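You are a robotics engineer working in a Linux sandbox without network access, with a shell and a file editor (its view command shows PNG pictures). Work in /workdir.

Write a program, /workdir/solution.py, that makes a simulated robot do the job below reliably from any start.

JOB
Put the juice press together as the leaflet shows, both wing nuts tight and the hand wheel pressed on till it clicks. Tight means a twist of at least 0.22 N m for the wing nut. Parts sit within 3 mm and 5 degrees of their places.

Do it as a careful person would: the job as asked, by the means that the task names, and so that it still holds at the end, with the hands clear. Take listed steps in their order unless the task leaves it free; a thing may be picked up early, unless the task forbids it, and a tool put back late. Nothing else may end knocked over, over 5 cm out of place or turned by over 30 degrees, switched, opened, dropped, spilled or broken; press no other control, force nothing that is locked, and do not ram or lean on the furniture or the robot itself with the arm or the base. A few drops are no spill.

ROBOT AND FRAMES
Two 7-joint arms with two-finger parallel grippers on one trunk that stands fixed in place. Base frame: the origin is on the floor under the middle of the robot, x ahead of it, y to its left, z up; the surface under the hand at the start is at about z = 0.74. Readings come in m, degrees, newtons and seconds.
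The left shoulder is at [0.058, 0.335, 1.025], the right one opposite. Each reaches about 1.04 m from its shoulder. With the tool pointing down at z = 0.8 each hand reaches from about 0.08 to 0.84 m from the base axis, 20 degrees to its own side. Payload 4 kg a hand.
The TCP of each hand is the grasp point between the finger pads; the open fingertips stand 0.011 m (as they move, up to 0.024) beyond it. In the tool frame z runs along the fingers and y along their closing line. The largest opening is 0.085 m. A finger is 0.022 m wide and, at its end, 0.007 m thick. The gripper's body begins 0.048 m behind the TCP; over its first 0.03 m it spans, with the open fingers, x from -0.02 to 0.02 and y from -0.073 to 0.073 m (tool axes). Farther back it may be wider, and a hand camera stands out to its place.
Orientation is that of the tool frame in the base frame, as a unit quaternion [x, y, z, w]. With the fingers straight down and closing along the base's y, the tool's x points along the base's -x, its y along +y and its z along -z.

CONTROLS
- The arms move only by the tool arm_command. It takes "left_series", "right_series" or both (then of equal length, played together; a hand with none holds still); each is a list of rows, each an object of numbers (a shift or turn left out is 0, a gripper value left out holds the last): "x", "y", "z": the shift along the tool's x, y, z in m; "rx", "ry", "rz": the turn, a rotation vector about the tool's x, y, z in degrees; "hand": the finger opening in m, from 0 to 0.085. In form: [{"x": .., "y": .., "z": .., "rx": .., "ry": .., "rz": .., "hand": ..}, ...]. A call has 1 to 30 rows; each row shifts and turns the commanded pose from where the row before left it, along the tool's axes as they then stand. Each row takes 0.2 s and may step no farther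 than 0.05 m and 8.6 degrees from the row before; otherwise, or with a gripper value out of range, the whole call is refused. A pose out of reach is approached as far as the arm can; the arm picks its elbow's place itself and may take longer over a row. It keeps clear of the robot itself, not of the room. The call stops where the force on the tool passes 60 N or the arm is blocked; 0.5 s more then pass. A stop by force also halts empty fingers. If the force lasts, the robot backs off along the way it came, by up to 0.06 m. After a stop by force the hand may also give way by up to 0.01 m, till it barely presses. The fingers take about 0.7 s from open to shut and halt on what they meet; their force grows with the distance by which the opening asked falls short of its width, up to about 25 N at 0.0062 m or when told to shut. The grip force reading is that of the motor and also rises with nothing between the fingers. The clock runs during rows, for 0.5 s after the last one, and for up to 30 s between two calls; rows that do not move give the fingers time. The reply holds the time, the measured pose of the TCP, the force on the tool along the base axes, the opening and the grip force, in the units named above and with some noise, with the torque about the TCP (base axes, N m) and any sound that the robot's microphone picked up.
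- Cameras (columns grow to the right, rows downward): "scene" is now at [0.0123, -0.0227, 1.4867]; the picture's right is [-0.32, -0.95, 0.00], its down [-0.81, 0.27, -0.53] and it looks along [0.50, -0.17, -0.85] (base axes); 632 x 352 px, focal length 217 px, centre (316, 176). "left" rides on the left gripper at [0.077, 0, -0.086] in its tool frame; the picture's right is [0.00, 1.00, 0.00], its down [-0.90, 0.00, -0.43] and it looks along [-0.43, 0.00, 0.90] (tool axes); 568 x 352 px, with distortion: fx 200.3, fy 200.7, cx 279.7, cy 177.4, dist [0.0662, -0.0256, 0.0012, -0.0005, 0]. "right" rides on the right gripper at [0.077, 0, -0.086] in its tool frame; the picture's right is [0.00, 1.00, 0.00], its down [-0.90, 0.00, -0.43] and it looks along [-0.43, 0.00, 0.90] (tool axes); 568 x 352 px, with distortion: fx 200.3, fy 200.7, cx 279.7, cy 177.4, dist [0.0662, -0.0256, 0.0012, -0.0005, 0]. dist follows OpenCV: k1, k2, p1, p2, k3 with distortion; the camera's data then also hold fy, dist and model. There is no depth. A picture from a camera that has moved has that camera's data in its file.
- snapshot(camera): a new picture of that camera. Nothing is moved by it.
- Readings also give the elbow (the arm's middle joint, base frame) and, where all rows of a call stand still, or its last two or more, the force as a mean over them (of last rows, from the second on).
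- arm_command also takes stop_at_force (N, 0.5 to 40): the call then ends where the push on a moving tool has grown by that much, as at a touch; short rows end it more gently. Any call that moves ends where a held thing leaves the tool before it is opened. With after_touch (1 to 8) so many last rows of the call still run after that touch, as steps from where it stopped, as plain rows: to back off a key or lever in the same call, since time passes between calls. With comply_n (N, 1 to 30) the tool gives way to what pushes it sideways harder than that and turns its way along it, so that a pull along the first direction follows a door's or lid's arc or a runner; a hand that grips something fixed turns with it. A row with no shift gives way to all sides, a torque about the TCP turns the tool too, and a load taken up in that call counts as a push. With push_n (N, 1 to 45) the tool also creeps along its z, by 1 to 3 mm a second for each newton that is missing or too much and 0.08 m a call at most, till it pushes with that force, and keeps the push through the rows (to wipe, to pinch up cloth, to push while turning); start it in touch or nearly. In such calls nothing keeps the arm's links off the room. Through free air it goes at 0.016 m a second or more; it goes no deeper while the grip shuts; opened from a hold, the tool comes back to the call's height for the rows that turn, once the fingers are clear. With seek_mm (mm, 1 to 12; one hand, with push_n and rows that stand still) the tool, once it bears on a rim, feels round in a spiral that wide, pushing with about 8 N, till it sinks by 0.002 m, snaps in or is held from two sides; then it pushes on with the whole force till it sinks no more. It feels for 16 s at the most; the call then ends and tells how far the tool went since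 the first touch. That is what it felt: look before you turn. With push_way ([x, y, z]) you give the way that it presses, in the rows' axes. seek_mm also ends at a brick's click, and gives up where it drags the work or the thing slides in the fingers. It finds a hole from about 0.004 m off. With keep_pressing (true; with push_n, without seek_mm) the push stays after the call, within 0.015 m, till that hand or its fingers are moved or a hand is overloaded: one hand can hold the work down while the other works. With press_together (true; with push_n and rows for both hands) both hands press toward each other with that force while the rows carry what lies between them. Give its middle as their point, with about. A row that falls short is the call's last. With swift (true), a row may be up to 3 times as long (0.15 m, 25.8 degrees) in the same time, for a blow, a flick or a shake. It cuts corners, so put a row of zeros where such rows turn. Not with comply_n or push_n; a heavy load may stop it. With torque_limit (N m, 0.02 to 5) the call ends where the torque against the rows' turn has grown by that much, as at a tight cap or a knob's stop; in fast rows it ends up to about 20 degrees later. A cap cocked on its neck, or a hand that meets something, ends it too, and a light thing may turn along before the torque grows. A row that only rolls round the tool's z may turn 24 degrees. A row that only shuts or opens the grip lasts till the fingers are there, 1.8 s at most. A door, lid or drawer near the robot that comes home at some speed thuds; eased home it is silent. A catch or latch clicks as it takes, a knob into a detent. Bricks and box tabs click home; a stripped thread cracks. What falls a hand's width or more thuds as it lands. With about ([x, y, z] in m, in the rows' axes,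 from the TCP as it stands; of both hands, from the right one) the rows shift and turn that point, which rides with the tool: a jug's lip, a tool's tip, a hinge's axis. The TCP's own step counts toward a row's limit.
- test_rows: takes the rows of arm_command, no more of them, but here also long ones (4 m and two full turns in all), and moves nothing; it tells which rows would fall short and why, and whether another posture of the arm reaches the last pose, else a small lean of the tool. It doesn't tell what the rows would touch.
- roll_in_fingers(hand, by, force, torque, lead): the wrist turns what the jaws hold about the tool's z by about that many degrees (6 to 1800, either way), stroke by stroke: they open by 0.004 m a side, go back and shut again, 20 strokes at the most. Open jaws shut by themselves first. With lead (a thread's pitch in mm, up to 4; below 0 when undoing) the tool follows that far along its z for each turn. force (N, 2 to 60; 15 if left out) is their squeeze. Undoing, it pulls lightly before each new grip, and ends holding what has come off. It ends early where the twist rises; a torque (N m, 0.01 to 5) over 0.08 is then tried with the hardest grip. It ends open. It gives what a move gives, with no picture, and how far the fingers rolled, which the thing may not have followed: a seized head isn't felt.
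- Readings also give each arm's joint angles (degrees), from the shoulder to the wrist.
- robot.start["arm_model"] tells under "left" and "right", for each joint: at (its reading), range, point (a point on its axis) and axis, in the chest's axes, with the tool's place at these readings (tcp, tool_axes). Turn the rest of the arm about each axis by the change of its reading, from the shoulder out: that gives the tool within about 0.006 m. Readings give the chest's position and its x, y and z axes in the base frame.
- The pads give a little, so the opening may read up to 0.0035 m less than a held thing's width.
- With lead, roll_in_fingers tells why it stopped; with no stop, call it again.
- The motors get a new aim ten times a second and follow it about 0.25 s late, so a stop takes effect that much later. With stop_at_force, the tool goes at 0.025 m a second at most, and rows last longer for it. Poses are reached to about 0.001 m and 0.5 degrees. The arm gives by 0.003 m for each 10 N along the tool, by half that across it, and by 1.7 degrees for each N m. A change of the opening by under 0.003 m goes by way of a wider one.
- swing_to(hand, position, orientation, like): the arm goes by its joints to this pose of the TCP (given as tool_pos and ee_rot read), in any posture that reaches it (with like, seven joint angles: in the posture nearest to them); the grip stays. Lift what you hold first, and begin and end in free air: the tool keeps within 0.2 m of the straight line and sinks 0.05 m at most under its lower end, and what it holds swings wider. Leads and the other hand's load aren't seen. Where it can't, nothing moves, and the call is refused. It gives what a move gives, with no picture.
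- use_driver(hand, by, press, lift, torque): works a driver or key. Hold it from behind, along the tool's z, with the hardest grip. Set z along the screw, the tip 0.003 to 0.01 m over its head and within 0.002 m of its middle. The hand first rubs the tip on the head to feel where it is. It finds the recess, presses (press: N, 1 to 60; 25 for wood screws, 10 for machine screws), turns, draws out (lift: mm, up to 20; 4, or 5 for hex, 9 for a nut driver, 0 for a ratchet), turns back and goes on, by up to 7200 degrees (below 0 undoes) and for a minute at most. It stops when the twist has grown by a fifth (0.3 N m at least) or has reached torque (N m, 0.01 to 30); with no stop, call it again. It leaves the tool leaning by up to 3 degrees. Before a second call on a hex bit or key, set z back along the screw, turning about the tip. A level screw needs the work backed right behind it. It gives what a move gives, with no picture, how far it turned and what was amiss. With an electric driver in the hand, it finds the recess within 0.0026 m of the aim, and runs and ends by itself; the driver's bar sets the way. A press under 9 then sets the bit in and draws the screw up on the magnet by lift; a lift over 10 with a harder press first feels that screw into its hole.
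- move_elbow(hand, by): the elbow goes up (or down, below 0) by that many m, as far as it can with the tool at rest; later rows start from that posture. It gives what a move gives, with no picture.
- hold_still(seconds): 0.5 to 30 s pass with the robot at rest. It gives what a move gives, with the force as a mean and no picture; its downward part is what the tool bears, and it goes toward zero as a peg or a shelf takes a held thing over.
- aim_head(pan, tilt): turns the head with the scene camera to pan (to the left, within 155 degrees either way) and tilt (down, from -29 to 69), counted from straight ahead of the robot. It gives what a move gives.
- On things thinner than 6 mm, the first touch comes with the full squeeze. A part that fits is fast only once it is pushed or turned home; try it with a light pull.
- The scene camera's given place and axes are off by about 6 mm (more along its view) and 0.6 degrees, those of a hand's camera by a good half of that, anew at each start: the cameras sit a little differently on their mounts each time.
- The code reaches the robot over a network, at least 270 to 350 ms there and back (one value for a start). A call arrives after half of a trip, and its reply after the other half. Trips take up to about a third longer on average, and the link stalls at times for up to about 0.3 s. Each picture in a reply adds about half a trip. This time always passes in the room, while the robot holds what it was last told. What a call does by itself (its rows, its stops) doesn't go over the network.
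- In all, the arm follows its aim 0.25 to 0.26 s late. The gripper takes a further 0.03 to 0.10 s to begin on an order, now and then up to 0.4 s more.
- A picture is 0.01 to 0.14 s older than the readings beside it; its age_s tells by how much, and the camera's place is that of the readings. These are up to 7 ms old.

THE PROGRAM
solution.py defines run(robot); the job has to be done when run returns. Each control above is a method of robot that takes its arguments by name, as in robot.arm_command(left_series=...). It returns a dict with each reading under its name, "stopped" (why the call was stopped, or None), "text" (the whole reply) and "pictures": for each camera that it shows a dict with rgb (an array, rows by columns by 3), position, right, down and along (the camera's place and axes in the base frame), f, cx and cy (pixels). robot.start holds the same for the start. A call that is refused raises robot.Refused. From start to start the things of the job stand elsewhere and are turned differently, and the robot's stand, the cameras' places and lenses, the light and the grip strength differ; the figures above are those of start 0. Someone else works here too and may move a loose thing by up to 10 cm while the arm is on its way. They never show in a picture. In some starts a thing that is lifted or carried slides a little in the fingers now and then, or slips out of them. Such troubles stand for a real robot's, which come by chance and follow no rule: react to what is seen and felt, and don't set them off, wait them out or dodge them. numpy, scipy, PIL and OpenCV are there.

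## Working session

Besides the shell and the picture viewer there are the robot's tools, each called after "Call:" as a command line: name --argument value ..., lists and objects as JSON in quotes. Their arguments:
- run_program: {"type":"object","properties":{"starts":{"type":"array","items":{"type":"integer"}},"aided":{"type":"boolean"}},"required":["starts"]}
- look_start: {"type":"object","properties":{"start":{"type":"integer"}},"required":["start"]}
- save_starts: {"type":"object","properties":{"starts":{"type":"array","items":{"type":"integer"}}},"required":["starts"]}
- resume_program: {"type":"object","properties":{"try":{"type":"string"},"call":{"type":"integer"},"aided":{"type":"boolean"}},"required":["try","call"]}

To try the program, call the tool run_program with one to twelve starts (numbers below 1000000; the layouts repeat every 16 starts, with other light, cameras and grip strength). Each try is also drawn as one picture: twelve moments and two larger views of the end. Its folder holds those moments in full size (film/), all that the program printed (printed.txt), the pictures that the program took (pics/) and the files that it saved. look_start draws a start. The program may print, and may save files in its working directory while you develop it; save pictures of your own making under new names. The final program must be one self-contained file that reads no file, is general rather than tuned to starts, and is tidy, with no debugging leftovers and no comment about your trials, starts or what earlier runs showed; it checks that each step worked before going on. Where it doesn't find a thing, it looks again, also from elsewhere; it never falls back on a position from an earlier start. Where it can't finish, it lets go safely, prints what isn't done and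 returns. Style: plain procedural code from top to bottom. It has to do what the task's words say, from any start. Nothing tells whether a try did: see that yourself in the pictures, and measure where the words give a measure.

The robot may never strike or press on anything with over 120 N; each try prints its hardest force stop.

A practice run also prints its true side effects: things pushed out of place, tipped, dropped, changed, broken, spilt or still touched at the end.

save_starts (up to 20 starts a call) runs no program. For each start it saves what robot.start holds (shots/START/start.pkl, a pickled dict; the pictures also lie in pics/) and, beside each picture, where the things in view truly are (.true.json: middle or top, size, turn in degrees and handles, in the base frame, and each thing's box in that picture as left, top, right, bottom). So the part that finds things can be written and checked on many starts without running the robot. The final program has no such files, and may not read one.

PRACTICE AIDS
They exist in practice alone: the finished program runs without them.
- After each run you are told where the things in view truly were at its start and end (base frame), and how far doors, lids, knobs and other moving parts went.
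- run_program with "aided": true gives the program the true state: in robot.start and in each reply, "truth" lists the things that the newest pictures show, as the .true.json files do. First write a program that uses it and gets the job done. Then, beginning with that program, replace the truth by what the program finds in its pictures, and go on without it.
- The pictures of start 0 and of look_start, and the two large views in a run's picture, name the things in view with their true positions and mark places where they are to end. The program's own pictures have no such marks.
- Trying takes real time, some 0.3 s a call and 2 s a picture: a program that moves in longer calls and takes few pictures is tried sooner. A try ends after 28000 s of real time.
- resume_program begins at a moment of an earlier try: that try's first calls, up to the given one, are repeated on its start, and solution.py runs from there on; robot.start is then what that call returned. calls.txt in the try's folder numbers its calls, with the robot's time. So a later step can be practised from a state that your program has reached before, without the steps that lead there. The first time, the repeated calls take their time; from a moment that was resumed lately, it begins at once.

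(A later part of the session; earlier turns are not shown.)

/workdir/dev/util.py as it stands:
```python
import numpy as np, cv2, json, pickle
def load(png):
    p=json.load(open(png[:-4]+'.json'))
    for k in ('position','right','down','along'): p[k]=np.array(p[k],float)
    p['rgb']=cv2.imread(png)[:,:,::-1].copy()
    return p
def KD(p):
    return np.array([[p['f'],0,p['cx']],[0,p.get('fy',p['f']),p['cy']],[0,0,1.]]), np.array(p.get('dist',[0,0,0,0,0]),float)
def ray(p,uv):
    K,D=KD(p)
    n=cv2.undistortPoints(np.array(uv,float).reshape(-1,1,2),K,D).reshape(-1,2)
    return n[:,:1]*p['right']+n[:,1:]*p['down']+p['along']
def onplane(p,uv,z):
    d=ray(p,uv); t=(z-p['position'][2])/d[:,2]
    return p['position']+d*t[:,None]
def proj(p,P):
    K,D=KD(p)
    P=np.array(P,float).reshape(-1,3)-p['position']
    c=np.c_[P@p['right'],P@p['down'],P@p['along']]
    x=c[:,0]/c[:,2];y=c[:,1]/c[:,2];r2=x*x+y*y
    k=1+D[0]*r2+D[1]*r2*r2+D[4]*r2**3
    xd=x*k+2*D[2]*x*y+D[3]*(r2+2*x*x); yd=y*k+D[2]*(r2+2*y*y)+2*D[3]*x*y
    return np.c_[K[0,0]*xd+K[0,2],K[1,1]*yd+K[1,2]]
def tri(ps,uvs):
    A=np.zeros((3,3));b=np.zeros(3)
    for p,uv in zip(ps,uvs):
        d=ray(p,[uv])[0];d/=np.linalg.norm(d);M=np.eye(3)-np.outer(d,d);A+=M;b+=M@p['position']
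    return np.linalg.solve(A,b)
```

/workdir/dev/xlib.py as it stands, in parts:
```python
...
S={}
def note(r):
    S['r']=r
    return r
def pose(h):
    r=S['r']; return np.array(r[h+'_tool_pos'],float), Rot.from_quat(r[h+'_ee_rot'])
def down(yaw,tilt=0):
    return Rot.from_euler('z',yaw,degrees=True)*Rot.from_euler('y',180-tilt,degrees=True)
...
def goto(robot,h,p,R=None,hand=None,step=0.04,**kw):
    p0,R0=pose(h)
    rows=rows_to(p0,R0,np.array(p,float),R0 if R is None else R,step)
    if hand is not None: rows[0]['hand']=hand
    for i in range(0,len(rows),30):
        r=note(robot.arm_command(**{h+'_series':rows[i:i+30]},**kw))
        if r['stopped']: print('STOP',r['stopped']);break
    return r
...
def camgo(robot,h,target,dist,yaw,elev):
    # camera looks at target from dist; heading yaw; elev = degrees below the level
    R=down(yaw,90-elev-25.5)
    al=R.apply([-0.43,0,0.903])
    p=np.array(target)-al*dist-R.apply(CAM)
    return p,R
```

Call:
run_program --starts '[5]' --aided true

```text
start 5: the program ran to its end; ended at 16 s after 13 calls; force stops 0; side effects: none; picture: runs/003_start5/film.png
truly, at the start (base frame, m): drain plate middle [0.514, 0.016, 0.755], turned -146.0 degrees; juice strainer middle [0.408, -0.151, 0.757], turned 47.0 degrees; oak stave middle [0.654, 0.087, 0.802], turned -96.0 degrees; oak stave middle [0.65, 0.047, 0.802], turned -96.0 degrees; oak stave middle [0.645, 0.008, 0.802], turned -96.0 degrees; oak stave middle [0.641, -0.032, 0.802], turned -96.0 degrees; oak stave middle [0.636, -0.072, 0.802], turned -96.0 degrees; oak stave middle [0.632, -0.112, 0.802], turned -96.0 degrees; oak stave middle [0.724, 0.079, 0.802], turned -96.0 degrees; oak stave middle [0.719, 0.04, 0.802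], turned -96.0 degrees; oak stave middle [0.715, 0.0, 0.802], turned -96.0 degrees; oak stave middle [0.71, -0.04, 0.802], turned -96.0 degrees; oak stave middle [0.706, -0.08, 0.802], turned -96.0 degrees; oak stave middle [0.701, -0.119, 0.802], turned -96.0 degrees; basket hoop middle [0.418, -0.484, 0.749], turned 102.0 degrees; press head middle [0.62, -0.561, 0.798], turned -70.0 degrees
truly, at the end (base frame, m): drain plate middle [0.514, 0.016, 0.755], turned -146.0 degrees; juice strainer middle [0.408, -0.151, 0.757], turned 47.0 degrees; oak stave middle [0.654, 0.087, 0.802], turned -96.0 degrees; oak stave middle [0.65, 0.047, 0.802], turned -96.0 degrees; oak stave middle [0.645, 0.008, 0.802], turned -96.0 degrees; oak stave middle [0.641, -0.032, 0.802], turned -96.0 degrees; oak stave middle [0.636, -0.072, 0.802], turned -96.0 degrees; oak stave middle [0.632, -0.112, 0.802], turned -96.0 degrees; oak stave middle [0.724, 0.079, 0.802], turned -96.0 degrees; oak stave middle [0.719, 0.04, 0.802], turned -96.0 degrees; oak stave middle [0.715, 0.0, 0.802], turned -96.0 degrees; oak stave middle [0.71, -0.04, 0.802], turned -96.0 degrees; oak stave middle [0.706, -0.08, 0.802], turned -96.0 degrees; oak stave middle [0.701, -0.119, 0.802], turned -96.0 degrees; basket hoop middle [0.418, -0.484, 0.749], turned 102.0 degrees; press head middle [0.62, -0.561, 0.798], turned -70.0 degrees
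1.3, 8.8, -55.5, 91.3, 7.3, 83.8, 175.3]
left_elbow: [0.0912, 0.3814, 1.4423]
right_tool_pos: [0.7877, -0.2776, 1.0527]
right_ee_rot: [0.116, 0.947, -0.037, 0.296]
right_wrist_force: [-0.4, 0.2, 0.8]
right_wrist_torque: [-0.02, 0.03, -0.01]
right_gripper_width: 0.0851
right_finger_force: 0.0
right_joint angles: [158.5, -62.6, 86.8, 63.8, 95.9, 86.0, 122.7]
right_elbow: [0.4098, -0.4573, 1.2251]
right joints allow a turn about the tool's z of: [300.0, -50.0]
chest position: [0.0001, 0.0001, 1.0246]
chest axes: [[1.0, 0.0, 0.0], [0.0, 1.0, -0.0001], [0.0, 0.0001, 1.0]]
head pan, tilt: [-20.9, 51.7]
[ 0.81281277 -0.03524297  0.93286468]
time: 13.3
left_tool_pos: [0.4013, 0.3488, 1.0989]
left_ee_rot: [0.0, 1.0, 0.0, 0.0]
left_wrist_force: [-0.7, -0.2, -0.1]
left_wrist_torque: [-0.04, -0.01, -0.02]
left_gripper_width: 0.085
left_finger_force: 0.0
left_joint angles: [-51.3, 8.8, -55.5, 91.3, 7.3, 83.8, 175.3]
left_elbow: [0.0912, 0.3814, 1.4423]
right_tool_pos: [0.7998, -0.156, 1.0363]
right_ee_rot: [0.118, 0.947, -0.04, 0.296]
right_wrist_force: [-0.1, 0.1, -0.1]
right_wrist_torque: [-0.03, -0.02, 0.02]
right_gripper_width: 0.0851
right_finger_force: 0.1
right_joint angles: [175.6, -64.6, 92.0, 52.6, 99.4, 87.7, 118.7]
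right_elbow: [0.4342, -0.3438, 1.2112]
right hand out of reach, approached as far as the arm can: row 4 (row 4: joint 1 at its end (1 is at the shoulder); short by 0.018 m and 0.0 degrees)
right joints allow a turn about the tool's z of: [290.0, -50.0]
chest position: [0.0001, -0.0, 1.0246]
chest axes: [[1.0, 0.0001, 0.0], [-0.0001, 1.0, 0.0], [0.0, 0.0, 1.0]]
head pan, tilt: [-20.9, 51.7]
[ 0.75281277 -0.27524297  0.93286468]
time: 15.4
left_tool_pos: [0.4015, 0.3488, 1.0989]
left_ee_rot: [-0.001, 1.0, 0.0, 0.0]
left_wrist_force: [-0.4, -0.1, 0.2]
left_wrist_torque: [-0.05, 0.03, -0.01]
left_gripper_width: 0.085
left_finger_force: 0.1
left_joint angles: [-51.3, 8.8, -55.5, 91.2, 7.3, 83.8, 175.2]
left_elbow: [0.09, 0.3799, 1.4385]
right_tool_pos: [0.7543, -0.2754, 1.0187]
right_ee_rot: [0.115, 0.948, -0.033, 0.295]
right_wrist_force: [-0.3, 0.6, 0.4]
right_wrist_torque: [0.02, -0.06, -0.02]
right_gripper_width: 0.0851
right_finger_force: 0.0
right_joint angles: [153.9, -63.7, 86.2, 76.5, 96.5, 84.9, 114.0]
right_elbow: [0.4025, -0.4849, 1.2184]
right joints allow a turn about the tool's z of: [290.0, -60.0]
chest position: [0.0001, -0.0, 1.0246]
chest axes: [[1.0, -0.0001, 0.0], [0.0001, 1.0, 0.0], [0.0, 0.0, 1.0]]
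head pan, tilt: [-20.9, 51.7]
```

```bash
cd /workdir; ls runs/003_start5 runs/003_start5/*/; head -c 3500 runs/003_start5/printed.txt; cat runs/003_start5/calls.txt | cut -c1-200
```

```text
runs/003_start5:
calls.txt
film
film.png
pics
printed.txt
solution.py

runs/003_start5/film/:
00_0s.png
01_0s.png
02_7s.png
03_7s.png
04_7s.png
05_7s.png
06_13s.png
07_13s.png
08_13s.png
09_13s.png
10_16s.png
11_16s.png

runs/003_start5/pics/:
000_left.json
000_left.png
000_right.json
000_right.png
000_scene.json
000_scene.png
002_left.json
002_left.png
006_right.json
006_right.png
008_right.json
008_right.png
010_right.json
010_right.png
013_right.json
013_right.png
015_right.json
015_right.png
time: 2.7
left_tool_pos: [0.4015, 0.3485, 1.099]
left_ee_rot: [0.0, 1.0, -0.001, 0.0]
left_wrist_force: [0.5, -0.5, -0.3]
left_wrist_torque: [0.0, -0.02, 0.03]
left_gripper_width: 0.085
left_finger_force: 0.0
left_joint angles: [-51.5, 8.8, -55.7, 91.3, 7.2, 83.8, 175.3]
left_elbow: [0.091, 0.381, 1.4401]
right_tool_pos: [0.3737, -0.2684, 1.1538]
right_ee_rot: [0.0, 1.0, 0.0, 0.0]
right_wrist_force: [0.2, 0.3, -0.8]
right_wrist_torque: [0.01, 0.0, 0.02]
right_gripper_width: 0.0851
right_finger_force: 0.1
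right_joint angles: [118.8, -27.4, 70.9, 87.5, 26.2, 100.8, 135.2]
right_elbow: [0.159, -0.4893, 1.4013]
left joints allow a turn about the tool's z of: [0.0, -350.0]
chest position: [0.0001, -0.0, 1.0246]
chest axes: [[1.0, 0.0, 0.0], [0.0, 1.0, 0.0], [0.0, 0.0, 1.0]]
head pan, tilt: [-20.9, 51.7]
dict_keys(['stopped', 'text', 'time', 'left_tool_pos', 'left_ee_rot', 'left_wrist_force', 'left_wrist_torque', 'left_gripper_width', 'left_finger_force', 'left_joint angles', 'left_elbow', 'right_tool_pos', 'right_ee_rot', 'right_wrist_force', 'right_wrist_torque', 'right_gripper_width', 'right_finger_force', 'right_joint angles', 'right_elbow', "left joints allow a turn about the tool's z of", 'chest position', 'chest axes', 'head pan, tilt', 'truth', 'pictures']) dict_keys([])
taken
dict_keys(['stopped', 'text', 'taken', 'truth', 'pictures'])
[ 0.71680077 -0.13429642  1.04292781]
time: 7.1
left_tool_pos: [0.4015, 0.3485, 1.099]
left_ee_rot: [0.0, 1.0, 0.0, 0.0]
left_wrist_force: [0.2, 0.1, -0.1]
left_wrist_torque: [0.03, -0.01, 0.04]
left_gripper_width: 0.085
left_finger_force: 0.1
left_joint angles: [-51.3, 8.8, -55.6, 91.2, 7.3, 83.8, 175.2]
left_elbow: [0.0925, 0.3819, 1.4432]
right_tool_pos: [0.7175, -0.1326, 1.0476]
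right_ee_rot: [0.116, 0.947, -0.032, 0.297]
right_wrist_force: [0.2, -0.3, 0.0]
right_wrist_torque: [0.01, -0.02, 0.01]
right_gripper_width: 0.0851
right_finger_force: 0.1
right_joint angles: [175.0, -45.0, 118.7, 70.9, 71.4, 71.5, 107.7]
right_elbow: [0.3524, -0.3412, 1.3244]
right joints allow a turn about the tool's z of: [280.0, -70.0]
chest position: [0.0001, -0.0, 1.0246]
chest axes: [[1.0, 0.0001, 0.0], [-0.0001, 1.0, 0.0], [0.0, 0.0, 1.0]]
head pan, tilt: [-20.9, 51.7]
[ 0.84881277 -0.03524297  1.05286468]
time: 9.0
left_tool_pos: [0.4015, 0.3484, 1.099]
left_ee_rot: [0.0, 1.0, 0.0, 0.0]
left_wrist_force: [-1.0, -0.7, -0.8]
left_wrist_torque: [0.0, 0.01, -0.01]
left_gripper_width: 0.085
left_finger_force: 0.1
left_joint angles: [-51.3, 8.8, -55.6, 91.3, 7.3, 83.8, 175.2]
left_elbow: [0.0912, 0.3814, 1.4423]
right_tool_pos: [0.7402, -0.1182, 1.0487]
right_ee_rot: [0.119, 0.948, -0.031, 0.294]
right_wrist_force: [-0.3, 0.1, 0.5]
right_wrist_torque: [-0.01, -0.03, -0.04]
right_gripper_width: 0.0851
right_finger_force: 0.0
right_joint angles: [175.2, -61.4, 90.1, 63.4, 97.0, 91.6, 108.4]
right_elbow: [0.4279, -0.3461, 1.2307]
right hand out of reach, approached as far as the arm can: row 1 (row 1: joint 1 at its end (1 is at the shoulder); short by 0.006 m and 0.0 degrees)
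right joints allow a turn about the tool's z of: [280.0, -60.0]
chest position: [0.0001, -0.0, 1.0246]
chest axes: [[1.0, 0.0, 0.0], [0.0, 1.0, 0.0], [0.0, 0.0, 1.0]]
head pan, tilt: [-20.9, 51.7]
[ 0.78881277 -0.27524297  1.05286468]
time: 11.3
left_tool_pos: [0.4014, 0.3488, 1.0989]
left_ee_rot: [0.0, 1.0, 0.0, 0.0]
left_wrist_force: [0.8, 0.8, 0.5]
left_wrist_torque: [0.02, -0.01, 0.01]
left_gripper_width: 0.085
left_finger_force: 0.2
left_joint an1 2.7 s arm_command
2 3.0 s snapshot
3 4.5 s arm_command
4 7.1 s arm_command
5 7.4 s snapshot
6 9.0 s arm_command
7 9.4 s snapshot
8 11.3 s arm_command
9 11.6 s snapshot
10 13.3 s arm_command
11 13.6 s snapshot
12 15.4 s arm_command
13 15.7 s snapshot
```

```bash
cd /workdir; cat > dev/mont.py <<'EOF'
import sys,cv2,numpy as np,glob
# usage: mont.py out scale cols rot files...
out,sc,cols,rot=sys.argv[1],float(sys.argv[2]),int(sys.argv[3]),int(sys.argv[4])
ims=[]
for f in sys.argv[5:]:
    i=cv2.imread(f)
    if rot: i=i[::-1,::-1].copy()
    i=cv2.resize(i,None,fx=sc,fy=sc,interpolation=cv2.INTER_CUBIC if sc>=1 else cv2.INTER_AREA)
    cv2.putText(i,f.split('/')[-1],(4,14),0,0.5,(0,255,255),1)
    ims.append(i)
h=max(i.shape[0] for i in ims);w=max(i.shape[1] for i in ims)
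ims=[cv2.copyMakeBorder(i,0,h-i.shape[0],0,w-i.shape[1],0) for i in ims]
while len(ims)%cols: ims.append(ims[0]*0)
cv2.imwrite(out,np.vstack([np.hstack(ims[i:i+cols]) for i in range(0,len(ims),cols)]))
EOF
python3 dev/mont.py pics/a.png 1.6 2 1 runs/003_start5/pics/0{06,10,13,15}_right.png
```

```text
(no output)
```

View /workdir/pics/a.png

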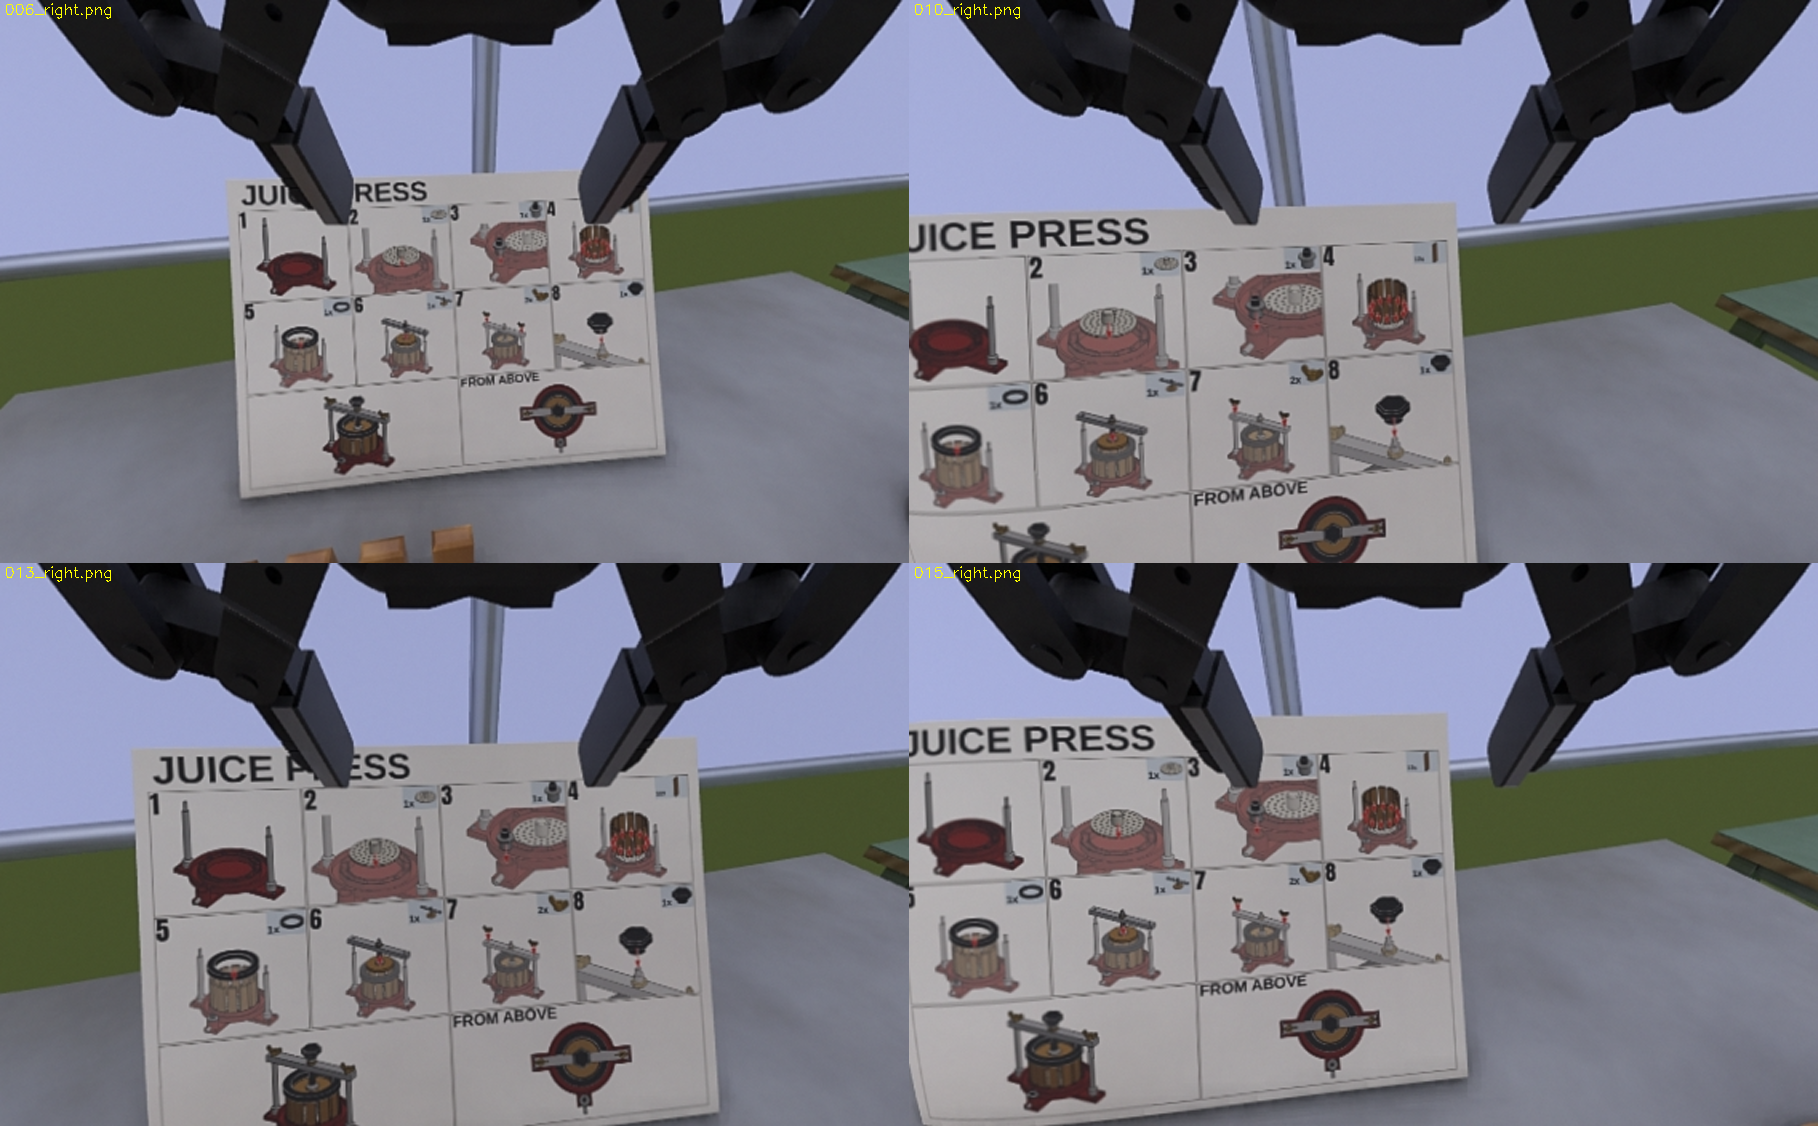

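```bash
cd /workdir; python3 -c "
import sys;sys.path.insert(0,'dev')
from util import *
np.set_printoptions(precision=3,suppress=True)
for i in range(16):
    p=load(f'shots/{i}/pics/000_scene.png')
    im=p['rgb'].astype(float)
    m=((im[...,0]>1.7*im[...,1])&(im[...,0]>1.5*im[...,2])&(im[...,2]>0.8*im[...,1])&(im[...,0]>35)).astype(np.uint8)
    n,l,st,c=cv2.connectedComponentsWithStats(cv2.morphologyEx(m,cv2.MORPH_CLOSE,np.ones((3,3))))
    k=1+np.argmax(st[1:,4]); b=onplane(p,[c[k]],0.775)[0]
    seen={}
    for cc in ['scene','left','right']:
        for t in json.load(open(f'shots/{i}/pics/000_{cc}.true.json'))['things']:
            seen[(t['name'],tuple(t['centre']))]=t
    L=np.array([.058,.335]);R=np.array([.058,-.335])
    d=lambda q,s: round(float(np.linalg.norm(np.array(q[:2])-s)),2)
    sv=[k[1] for k in seen if k[0]=='oak stave']
    print(i,b,'base L/R',d(b,L),d(b,R),'staves L',min(d(s,L) for s in sv),max(d(s,L) for s in sv),'R',min(d(s,R) for s in sv),max(d(s,R) for s in sv),[(k[0].split()[1],d(k[1],L),d(k[1],R)) for k in seen if k[0]!='oak stave'])
p=load('shots/1/pics/000_scene.png')
print(onplane(p,[(924-632,211),(1078-632,161),(1056-632,174)],0.755))
"
```

```text
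0 [ 0.461 -0.246  0.775] base L/R 0.71 0.41 staves L 0.47 0.68 R 0.56 0.65 [('plate', 0.34, 0.5), ('strainer', 0.42, 0.74), ('hoop', 0.78, 0.26), ('head', 0.93, 0.49)]
1 [ 0.498 -0.105  0.775] base L/R 0.62 0.5 staves L 0.52 0.69 R 0.69 0.83 [('plate', 0.37, 0.59), ('strainer', 0.41, 0.74), ('hoop', 0.7, 0.35), ('head', 1.01, 0.6)]
2 [ 0.46  -0.159  0.775] base L/R 0.64 0.44 staves L 0.41 0.53 R 0.57 0.77 [('plate', 0.26, 0.6), ('strainer', 0.57, 0.54), ('hoop', 0.68, 0.27), ('head', 0.87, 0.45)]
3 [ 0.456 -0.205  0.775] base L/R 0.67 0.42 staves L 0.56 0.71 R 0.57 0.74 [('plate', 0.32, 0.51), ('strainer', 0.4, 0.71), ('hoop', 0.75, 0.29), ('head', 0.96, 0.53)]
4 [ 0.556 -0.203  0.775] base L/R 0.73 0.51 staves L 0.49 0.66 R 0.59 0.75 [('plate', 0.37, 0.65), ('strainer', 0.62, 0.43), ('hoop', 1.11, 0.6), ('head', 0.9, 0.59)]
5 [ 0.563 -0.27   0.775] base L/R 0.79 0.51 staves L 0.65 0.79 R 0.62 0.78 [('plate', 0.56, 0.58), ('strainer', 0.6, 0.4), ('hoop', 0.89, 0.39), ('head', 1.06, 0.61)]
6 [ 0.505 -0.256  0.775] base L/R 0.74 0.45 staves L 0.59 0.77 R 0.56 0.69 [('plate', 0.58, 0.78), ('strainer', 0.45, 0.61), ('hoop', 0.82, 0.34), ('head', 1.07, 0.53)]
7 [ 0.473 -0.208  0.775] base L/R 0.68 0.43 staves L 0.42 0.59 R 0.49 0.68 [('plate', 0.37, 0.5), ('strainer', 0.52, 0.37), ('hoop', 0.78, 0.32), ('head', 1.08, 0.58)]
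8 [ 0.454 -0.2    0.775] base L/R 0.67 0.42 staves L 0.41 0.57 R 0.51 0.7 [('plate', 0.54, 0.34), ('strainer', 0.38, 0.55), ('hoop', 0.88, 0.31), ('head', 0.99, 0.55)]
9 [ 0.498 -0.146  0.775] base L/R 0.65 0.48 staves L 0.44 0.59 R 0.58 0.77 [('plate', 0.37, 0.53), ('strainer', 0.43, 0.79), ('hoop', 0.79, 0.31), ('head', 1.0, 0.54)]
10 [ 0.571 -0.2    0.775] base L/R 0.74 0.53 staves L 0.56 0.74 R 0.62 0.75 [('plate', 0.44, 0.54), ('strainer', 0.5, 0.76), ('hoop', 0.79, 0.38), ('head', 0.88, 0.6)]
11 [ 0.455 -0.206  0.775] base L/R 0.67 0.42 staves L 0.44 0.59 R 0.53 0.72 [('plate', 0.58, 0.4), ('strainer', 0.41, 0.41), ('hoop', 0.81, 0.28), ('head', 0.93, 0.54)]
12 [ 0.473 -0.22   0.775] base L/R 0.69 0.43 staves L 0.41 0.54 R 0.47 0.68 [('plate', 0.26, 0.6), ('strainer', 0.51, 0.32), ('hoop', 0.74, 0.25), ('head', 0.97, 0.49)]
13 [ 0.541 -0.25   0.775] base L/R 0.76 0.49 staves L 0.53 0.69 R 0.57 0.74 [('plate', 0.45, 0.57), ('strainer', 0.52, 0.4), ('hoop', 0.95, 0.49), ('head', 1.2, 0.74)]
14 [ 0.458 -0.197  0.775] base L/R 0.67 0.42 staves L 0.42 0.57 R 0.56 0.75 [('plate', 0.42, 0.48), ('strainer', 0.57, 0.31), ('hoop', 0.83, 0.33), ('head', 0.88, 0.54)]
15 [ 0.452 -0.146  0.775] base L/R 0.62 0.44 staves L 0.45 0.65 R 0.63 0.73 [('plate', 0.35, 0.55), ('strainer', 0.61, 0.33), ('hoop', 0.75, 0.29), ('head', 1.05, 0.63)]
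[[ 0.382 -0.053  0.755]
 [ 0.419 -0.597  0.755]
 [ 0.392 -0.5    0.755]]
```

```bash
cd /workdir; cat >> dev/xlib.py <<'EOF'
def natural(h,p,R):
    # joint angles of the elbow-up posture
    m=S['model'][h]
    from scipy.optimize import least_squares
    sh=np.array([0.058,0.335 if h=='left' else -0.335,1.025])
    w=np.array(p)-R.apply([0,0,0.309])-sh
    hd=np.degrees(np.arctan2(w[1],w[0]))
    best=None
    for j7 in (-120,0,120):
        q0=np.array([hd if h=='right' else -hd,30,0,80,0,70,j7])
        def res(q):
            P,M=fk(h,q)
            return np.r_[(P-p)*100,(R.inv()*M).as_rotvec()*30,0.002*(q[2]),0.001*q[4]]
        rg=np.array(m['range'])
        s=least_squares(res,np.clip(q0,rg[:,0]+4,rg[:,1]-4),bounds=(rg[:,0]+3,rg[:,1]-3))
        if best is None or s.cost<best.cost: best=s
    return best.x,float(np.linalg.norm(best.fun[:6]))
def fk(h,q):
    m=S['model'][h]; M=np.eye(3); t=np.zeros(3)
    for a,pt,ax,qq in zip(m['at'],m['point'],m['axis'],q):
        ax=np.array(ax)/np.linalg.norm(ax); r=Rot.from_rotvec(ax*np.radians(qq-a)).as_matrix()
        t=t+M@(np.array(pt)-r@pt); M=M@r
    return M@m['tcp']+t+np.array([0,0,1.0248]), Rot.from_matrix(M@np.array(m['tool_axes']).T)
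def swing(robot,h,p,R):
    q,e=natural(h,np.array(p),R)
    try:
        r=note(robot.swing_to(hand=h,position=[float(v) for v in p],orientation=[float(v) for v in R.as_quat()],like=[float(v) for v in q]))
        print('swing',np.round(p,3),np.round(q),round(e,2),r[h+'_joint angles'],r['stopped'])
        return r
    except robot.Refused as ex:
        print('refused',np.round(p,3),np.round(q),round(e,2),ex)
EOF
cat dev/xlib.py > solution.py; cat >> solution.py <<'EOF'
def run(robot):
    note(robot.start); S['model']=robot.start['arm_model']
    def view(h,t,dist,yaw,elev,safe=1.08):
        p,R=camgo(robot,h,t,dist,yaw,elev)
        p0,R0=pose(h)
        if p0[2]<safe-0.01: goto(robot,h,[p0[0],p0[1],safe])
        r=swing(robot,h,[p[0],p[1],max(p[2],safe)],R)
        if r is None: return
        r=goto(robot,h,p,R,stop_at_force=10) if False else goto(robot,h,p,R)
        robot.snapshot(camera=h)
    swing(robot,'left',[0.35,0.5,1.1],down(100))
    B=[0.498,-0.105,0.78]
    for yaw,el,d in ((0,90,0.3),(180,90,0.3),(90,90,0.3),(-90,90,0.3),(0,64,0.3),(90,64,0.3),(-90,64,0.3),(180,64,0.3),(10,90,0.17),(10,40,0.25)):
        view('right',B,d,yaw,el)
    for T in ([0.406,-0.276,0.75],[0.392,-0.5,0.76],[0.419,-0.597,0.75]):
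        for yaw,el,d in ((180,90,0.15),(180,64,0.16),(90,45,0.16)):
            view('right',T,d,yaw,el)
    T=[0.642,-0.483,0.81]
    for yaw,el,d in ((-48,90,0.2),(-48,64,0.2),(-48,40,0.2),(42,64,0.22)):
        view('right',T,d,yaw,el)
    swing(robot,'right',[0.35,-0.5,1.1],down(180))
    for T in ([0.382,0.157,0.75],[0.463,0.284,0.755]):
        for yaw,el,d in ((180,90,0.15),(180,64,0.16),(-90,45,0.16)):
            view('left',T,d,yaw,el)
    T=[0.635,0.154,0.82]
    for yaw,el,d in ((18,90,0.2),(18,64,0.2),(-72,64,0.24),(-72,45,0.24)):
        view('left',T,d,yaw,el)
EOF
```

```text
(no output)
```

Call:
run_program --starts '[1]'

```text
start 1: the program ran to its end; ended at 348 s after 120 calls; force stops 0; side effects: none; picture: runs/004_start1/film.png
truly, at the start (base frame, m): drain plate middle [0.382, 0.157, 0.755], turned 49.0 degrees; juice strainer middle [0.463, 0.284, 0.757], turned 99.0 degrees; oak stave middle [0.571, 0.238, 0.802], turned -72.0 degrees; oak stave middle [0.583, 0.2, 0.802], turned -72.0 degrees; oak stave middle [0.595, 0.162, 0.802], turned -72.0 degrees; oak stave middle [0.607, 0.124, 0.802], turned -72.0 degrees; oak stave middle [0.62, 0.086, 0.802], turned -72.0 degrees; oak stave middle [0.632, 0.048, 0.802], turned -72.0 degrees; oak stave middle [0.637, 0.26, 0.802], turned -72.0 degrees; oak stave middle [0.649, 0.221, 0.802], turned -72.0 degrees; oak stave middle [0.662, 0.183, 0.802], turned -72.0 degrees; oak stave middle [0.674, 0.145, 0.802], turned -72.0 degrees; oak stave middle [0.686, 0.107, 0.802], turned -72.0 degrees; oak stave middle [0.699, 0.069, 0.802], turned -72.0 degrees; basket hoop middle [0.406, -0.276, 0.749], turned -8.0 degrees; press head middle [0.642, -0.483, 0.798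], turned -138.0 degrees
truly, at the end (base frame, m): drain plate middle [0.382, 0.157, 0.755], turned 49.0 degrees; juice strainer middle [0.463, 0.284, 0.757], turned 99.0 degrees; oak stave middle [0.571, 0.238, 0.802], turned -72.0 degrees; oak stave middle [0.583, 0.2, 0.802], turned -72.0 degrees; oak stave middle [0.595, 0.162, 0.802], turned -72.0 degrees; oak stave middle [0.607, 0.124, 0.802], turned -72.0 degrees; oak stave middle [0.62, 0.086, 0.802], turned -72.0 degrees; oak stave middle [0.632, 0.048, 0.802], turned -72.0 degrees; oak stave middle [0.637, 0.26, 0.802], turned -72.0 degrees; oak stave middle [0.649, 0.221, 0.802], turned -72.0 degrees; oak stave middle [0.662, 0.183, 0.802], turned -72.0 degrees; oak stave middle [0.674, 0.145, 0.802], turned -72.0 degrees; oak stave middle [0.686, 0.107, 0.802], turned -72.0 degrees; oak stave middle [0.699, 0.069, 0.802], turned -72.0 degrees; basket hoop middle [0.406, -0.276, 0.749], turned -8.0 degrees; press head middle [0.642, -0.483, 0.798], turned -138.0 degrees
 6.2, 4.6, 97.0, -20.0, 81.4, -75.4] None
swing [ 0.359 -0.5    1.08 ] [-44.  -9.   1. 114. -21.  58.  54.] 0.0 [-42.5, -8.9, 2.7, 113.8, -20.4, 58.6, 53.3] None
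swing [ 0.384 -0.5    1.08 ] [-28.   8.   0.  92.   0.  81.  28.] 0.0 [-28.2, 8.0, -0.5, 91.6, 0.4, 80.8, 27.6] None
swing [ 0.392 -0.512  1.08 ] [-41.  18.  -1.  82. -14.  93. -49.] 0.0 [-39.6, 17.5, 1.9, 82.5, -15.2, 93.0, -47.3] None
swing [ 0.386 -0.597  1.08 ] [-55.   4.  -1. 102. -24.  61.  64.] 0.0 [-56.3, 3.7, -2.2, 102.1, -23.4, 60.7, 63.3] None
swing [ 0.411 -0.597  1.08 ] [-37.  18.   0.  78.   0.  84.  37.] 0.0 [-37.6, 18.2, -0.4, 78.2, 0.2, 84.0, 37.1] None
swing [ 0.419 -0.609  1.08 ] [-48.  30.  -1.  63. -13. 101. -44.] 0.0 [-46.2, 29.9, 1.4, 63.3, -14.0, 101.0, -43.2] None
refused [ 0.664 -0.507  1.08 ] [-26.  55. -19.  23.   1. 114. 144.] 7.9 it found no way there; nothing moved
swing [ 0.635 -0.476  1.08 ] [-14.  42.   0.  39.   0.  99. 146.] 0.0 [-15.0, 42.2, -2.3, 38.1, 1.8, 99.4, 145.4] None
swing [ 0.61  -0.448  1.08 ] [ -2.  22.   2.  78.  18.  63. 130.] 0.0 [-2.2, 21.5, 1.3, 78.4, 18.2, 63.4, 129.5] None
swing [ 0.628 -0.495  1.08 ] [ -17.   42.   -0.   39.   -0.   99. -122.] 0.0 [-15.7, 41.7, 2.4, 39.1, -1.8, 99.1, -120.6] None
swing [ 0.35 -0.5   1.1 ] [-31.   3.  -0.  93.  -0.  84.  31.] 0.0 [-30.8, 3.1, 0.1, 93.3, -0.2, 83.5, 30.9] None
swing [0.349 0.157 1.08 ] [ 46. -10.  -1. 114.  21.  59. -56.] 0.0 [42.1, -9.5, -4.6, 114.3, 20.8, 58.9, -54.9] None
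swing [0.374 0.157 1.08 ] [ 28.   7.  -0.  93.  -0.  81. -28.] 0.0 [27.8, 7.0, -0.6, 92.7, -0.3, 80.7, -28.1] None
swing [0.382 0.169 1.08 ] [ 10.   3.  -0. 101. -20.  74. -95.] 0.0 [18.9, 2.6, 9.3, 100.9, -20.3, 74.1, -94.4] None
swing [0.43  0.284 1.08 ] [ 10.  -8.  -0. 114.   6.  50. -13.] 0.0 [10.0, -8.5, -0.6, 113.6, 5.7, 49.9, -13.4] None
swing [0.455 0.284 1.08 ] [ 6. 12. -0. 86. -0. 82. -6.] 0.0 [5.9, 12.2, -0.5, 86.3, 0.0, 81.8, -6.3] None
swing [0.463 0.296 1.08 ] [-11.  14.  -1.  87. -19.  83. -77.] 0.0 [-9.1, 14.0, 1.3, 87.3, -19.8, 83.0, -76.3] None
refused [0.666 0.164 1.08 ] [  5.  55. -20.  22.   1. 114. 143.] 7.68 it found no way there; nothing moved
swing [0.626 0.151 1.08 ] [ 18.  42.   0.  39.   0.  99. 144.] 0.0 [17.5, 41.8, -0.2, 38.9, 0.4, 98.9, 144.4] None
swing [0.627 0.18  1.08 ] [  14.   41.   -0.   41.   -0.   98. -123.] 0.0 [15.1, 40.2, 1.8, 41.8, -1.6, 97.5, -121.7] None
swing [0.614 0.219 1.08 ] [  -0.   30.   -2.   64.  -17.   80. -108.] 0.0 [0.1, 29.7, -2.4, 63.6, -17.2, 80.2, -108.2] None
```

```bash
cd /workdir; ls runs; ls runs/*start1/pics/*.png
```

```text
002_start5
003_start5
004_start1
runs/004_start1/pics/000_left.png
runs/004_start1/pics/000_right.png
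runs/004_start1/pics/000_scene.png
runs/004_start1/pics/006_right.png
runs/004_start1/pics/011_right.png
runs/004_start1/pics/016_right.png
runs/004_start1/pics/021_right.png
runs/004_start1/pics/026_right.png
runs/004_start1/pics/031_right.png
runs/004_start1/pics/036_right.png
runs/004_start1/pics/042_right.png
runs/004_start1/pics/047_right.png
runs/004_start1/pics/052_right.png
runs/004_start1/pics/058_right.png
runs/004_start1/pics/063_right.png
runs/004_start1/pics/068_right.png
runs/004_start1/pics/073_right.png
runs/004_start1/pics/079_right.png
runs/004_start1/pics/083_right.png
runs/004_start1/pics/088_right.png
runs/004_start1/pics/095_right.png
runs/004_start1/pics/099_right.png
runs/004_start1/pics/105_right.png
runs/004_start1/pics/110_left.png
runs/004_start1/pics/114_left.png
runs/004_start1/pics/119_left.png
runs/004_start1/pics/124_left.png
runs/004_start1/pics/128_left.png
runs/004_start1/pics/133_left.png
runs/004_start1/pics/139_left.png
runs/004_start1/pics/144_left.png
runs/004_start1/pics/148_left.png
```

```bash
cd /workdir; P=runs/004_start1/pics; python3 dev/mont.py pics/a.png 1.6 2 0 $P/0{06,11,16,21,26,31}_right.png;  python3 dev/mont.py pics/b.png 1.6 2 0 $P/0{36,42,47,52}_right.png
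```

```text
(no output)
```

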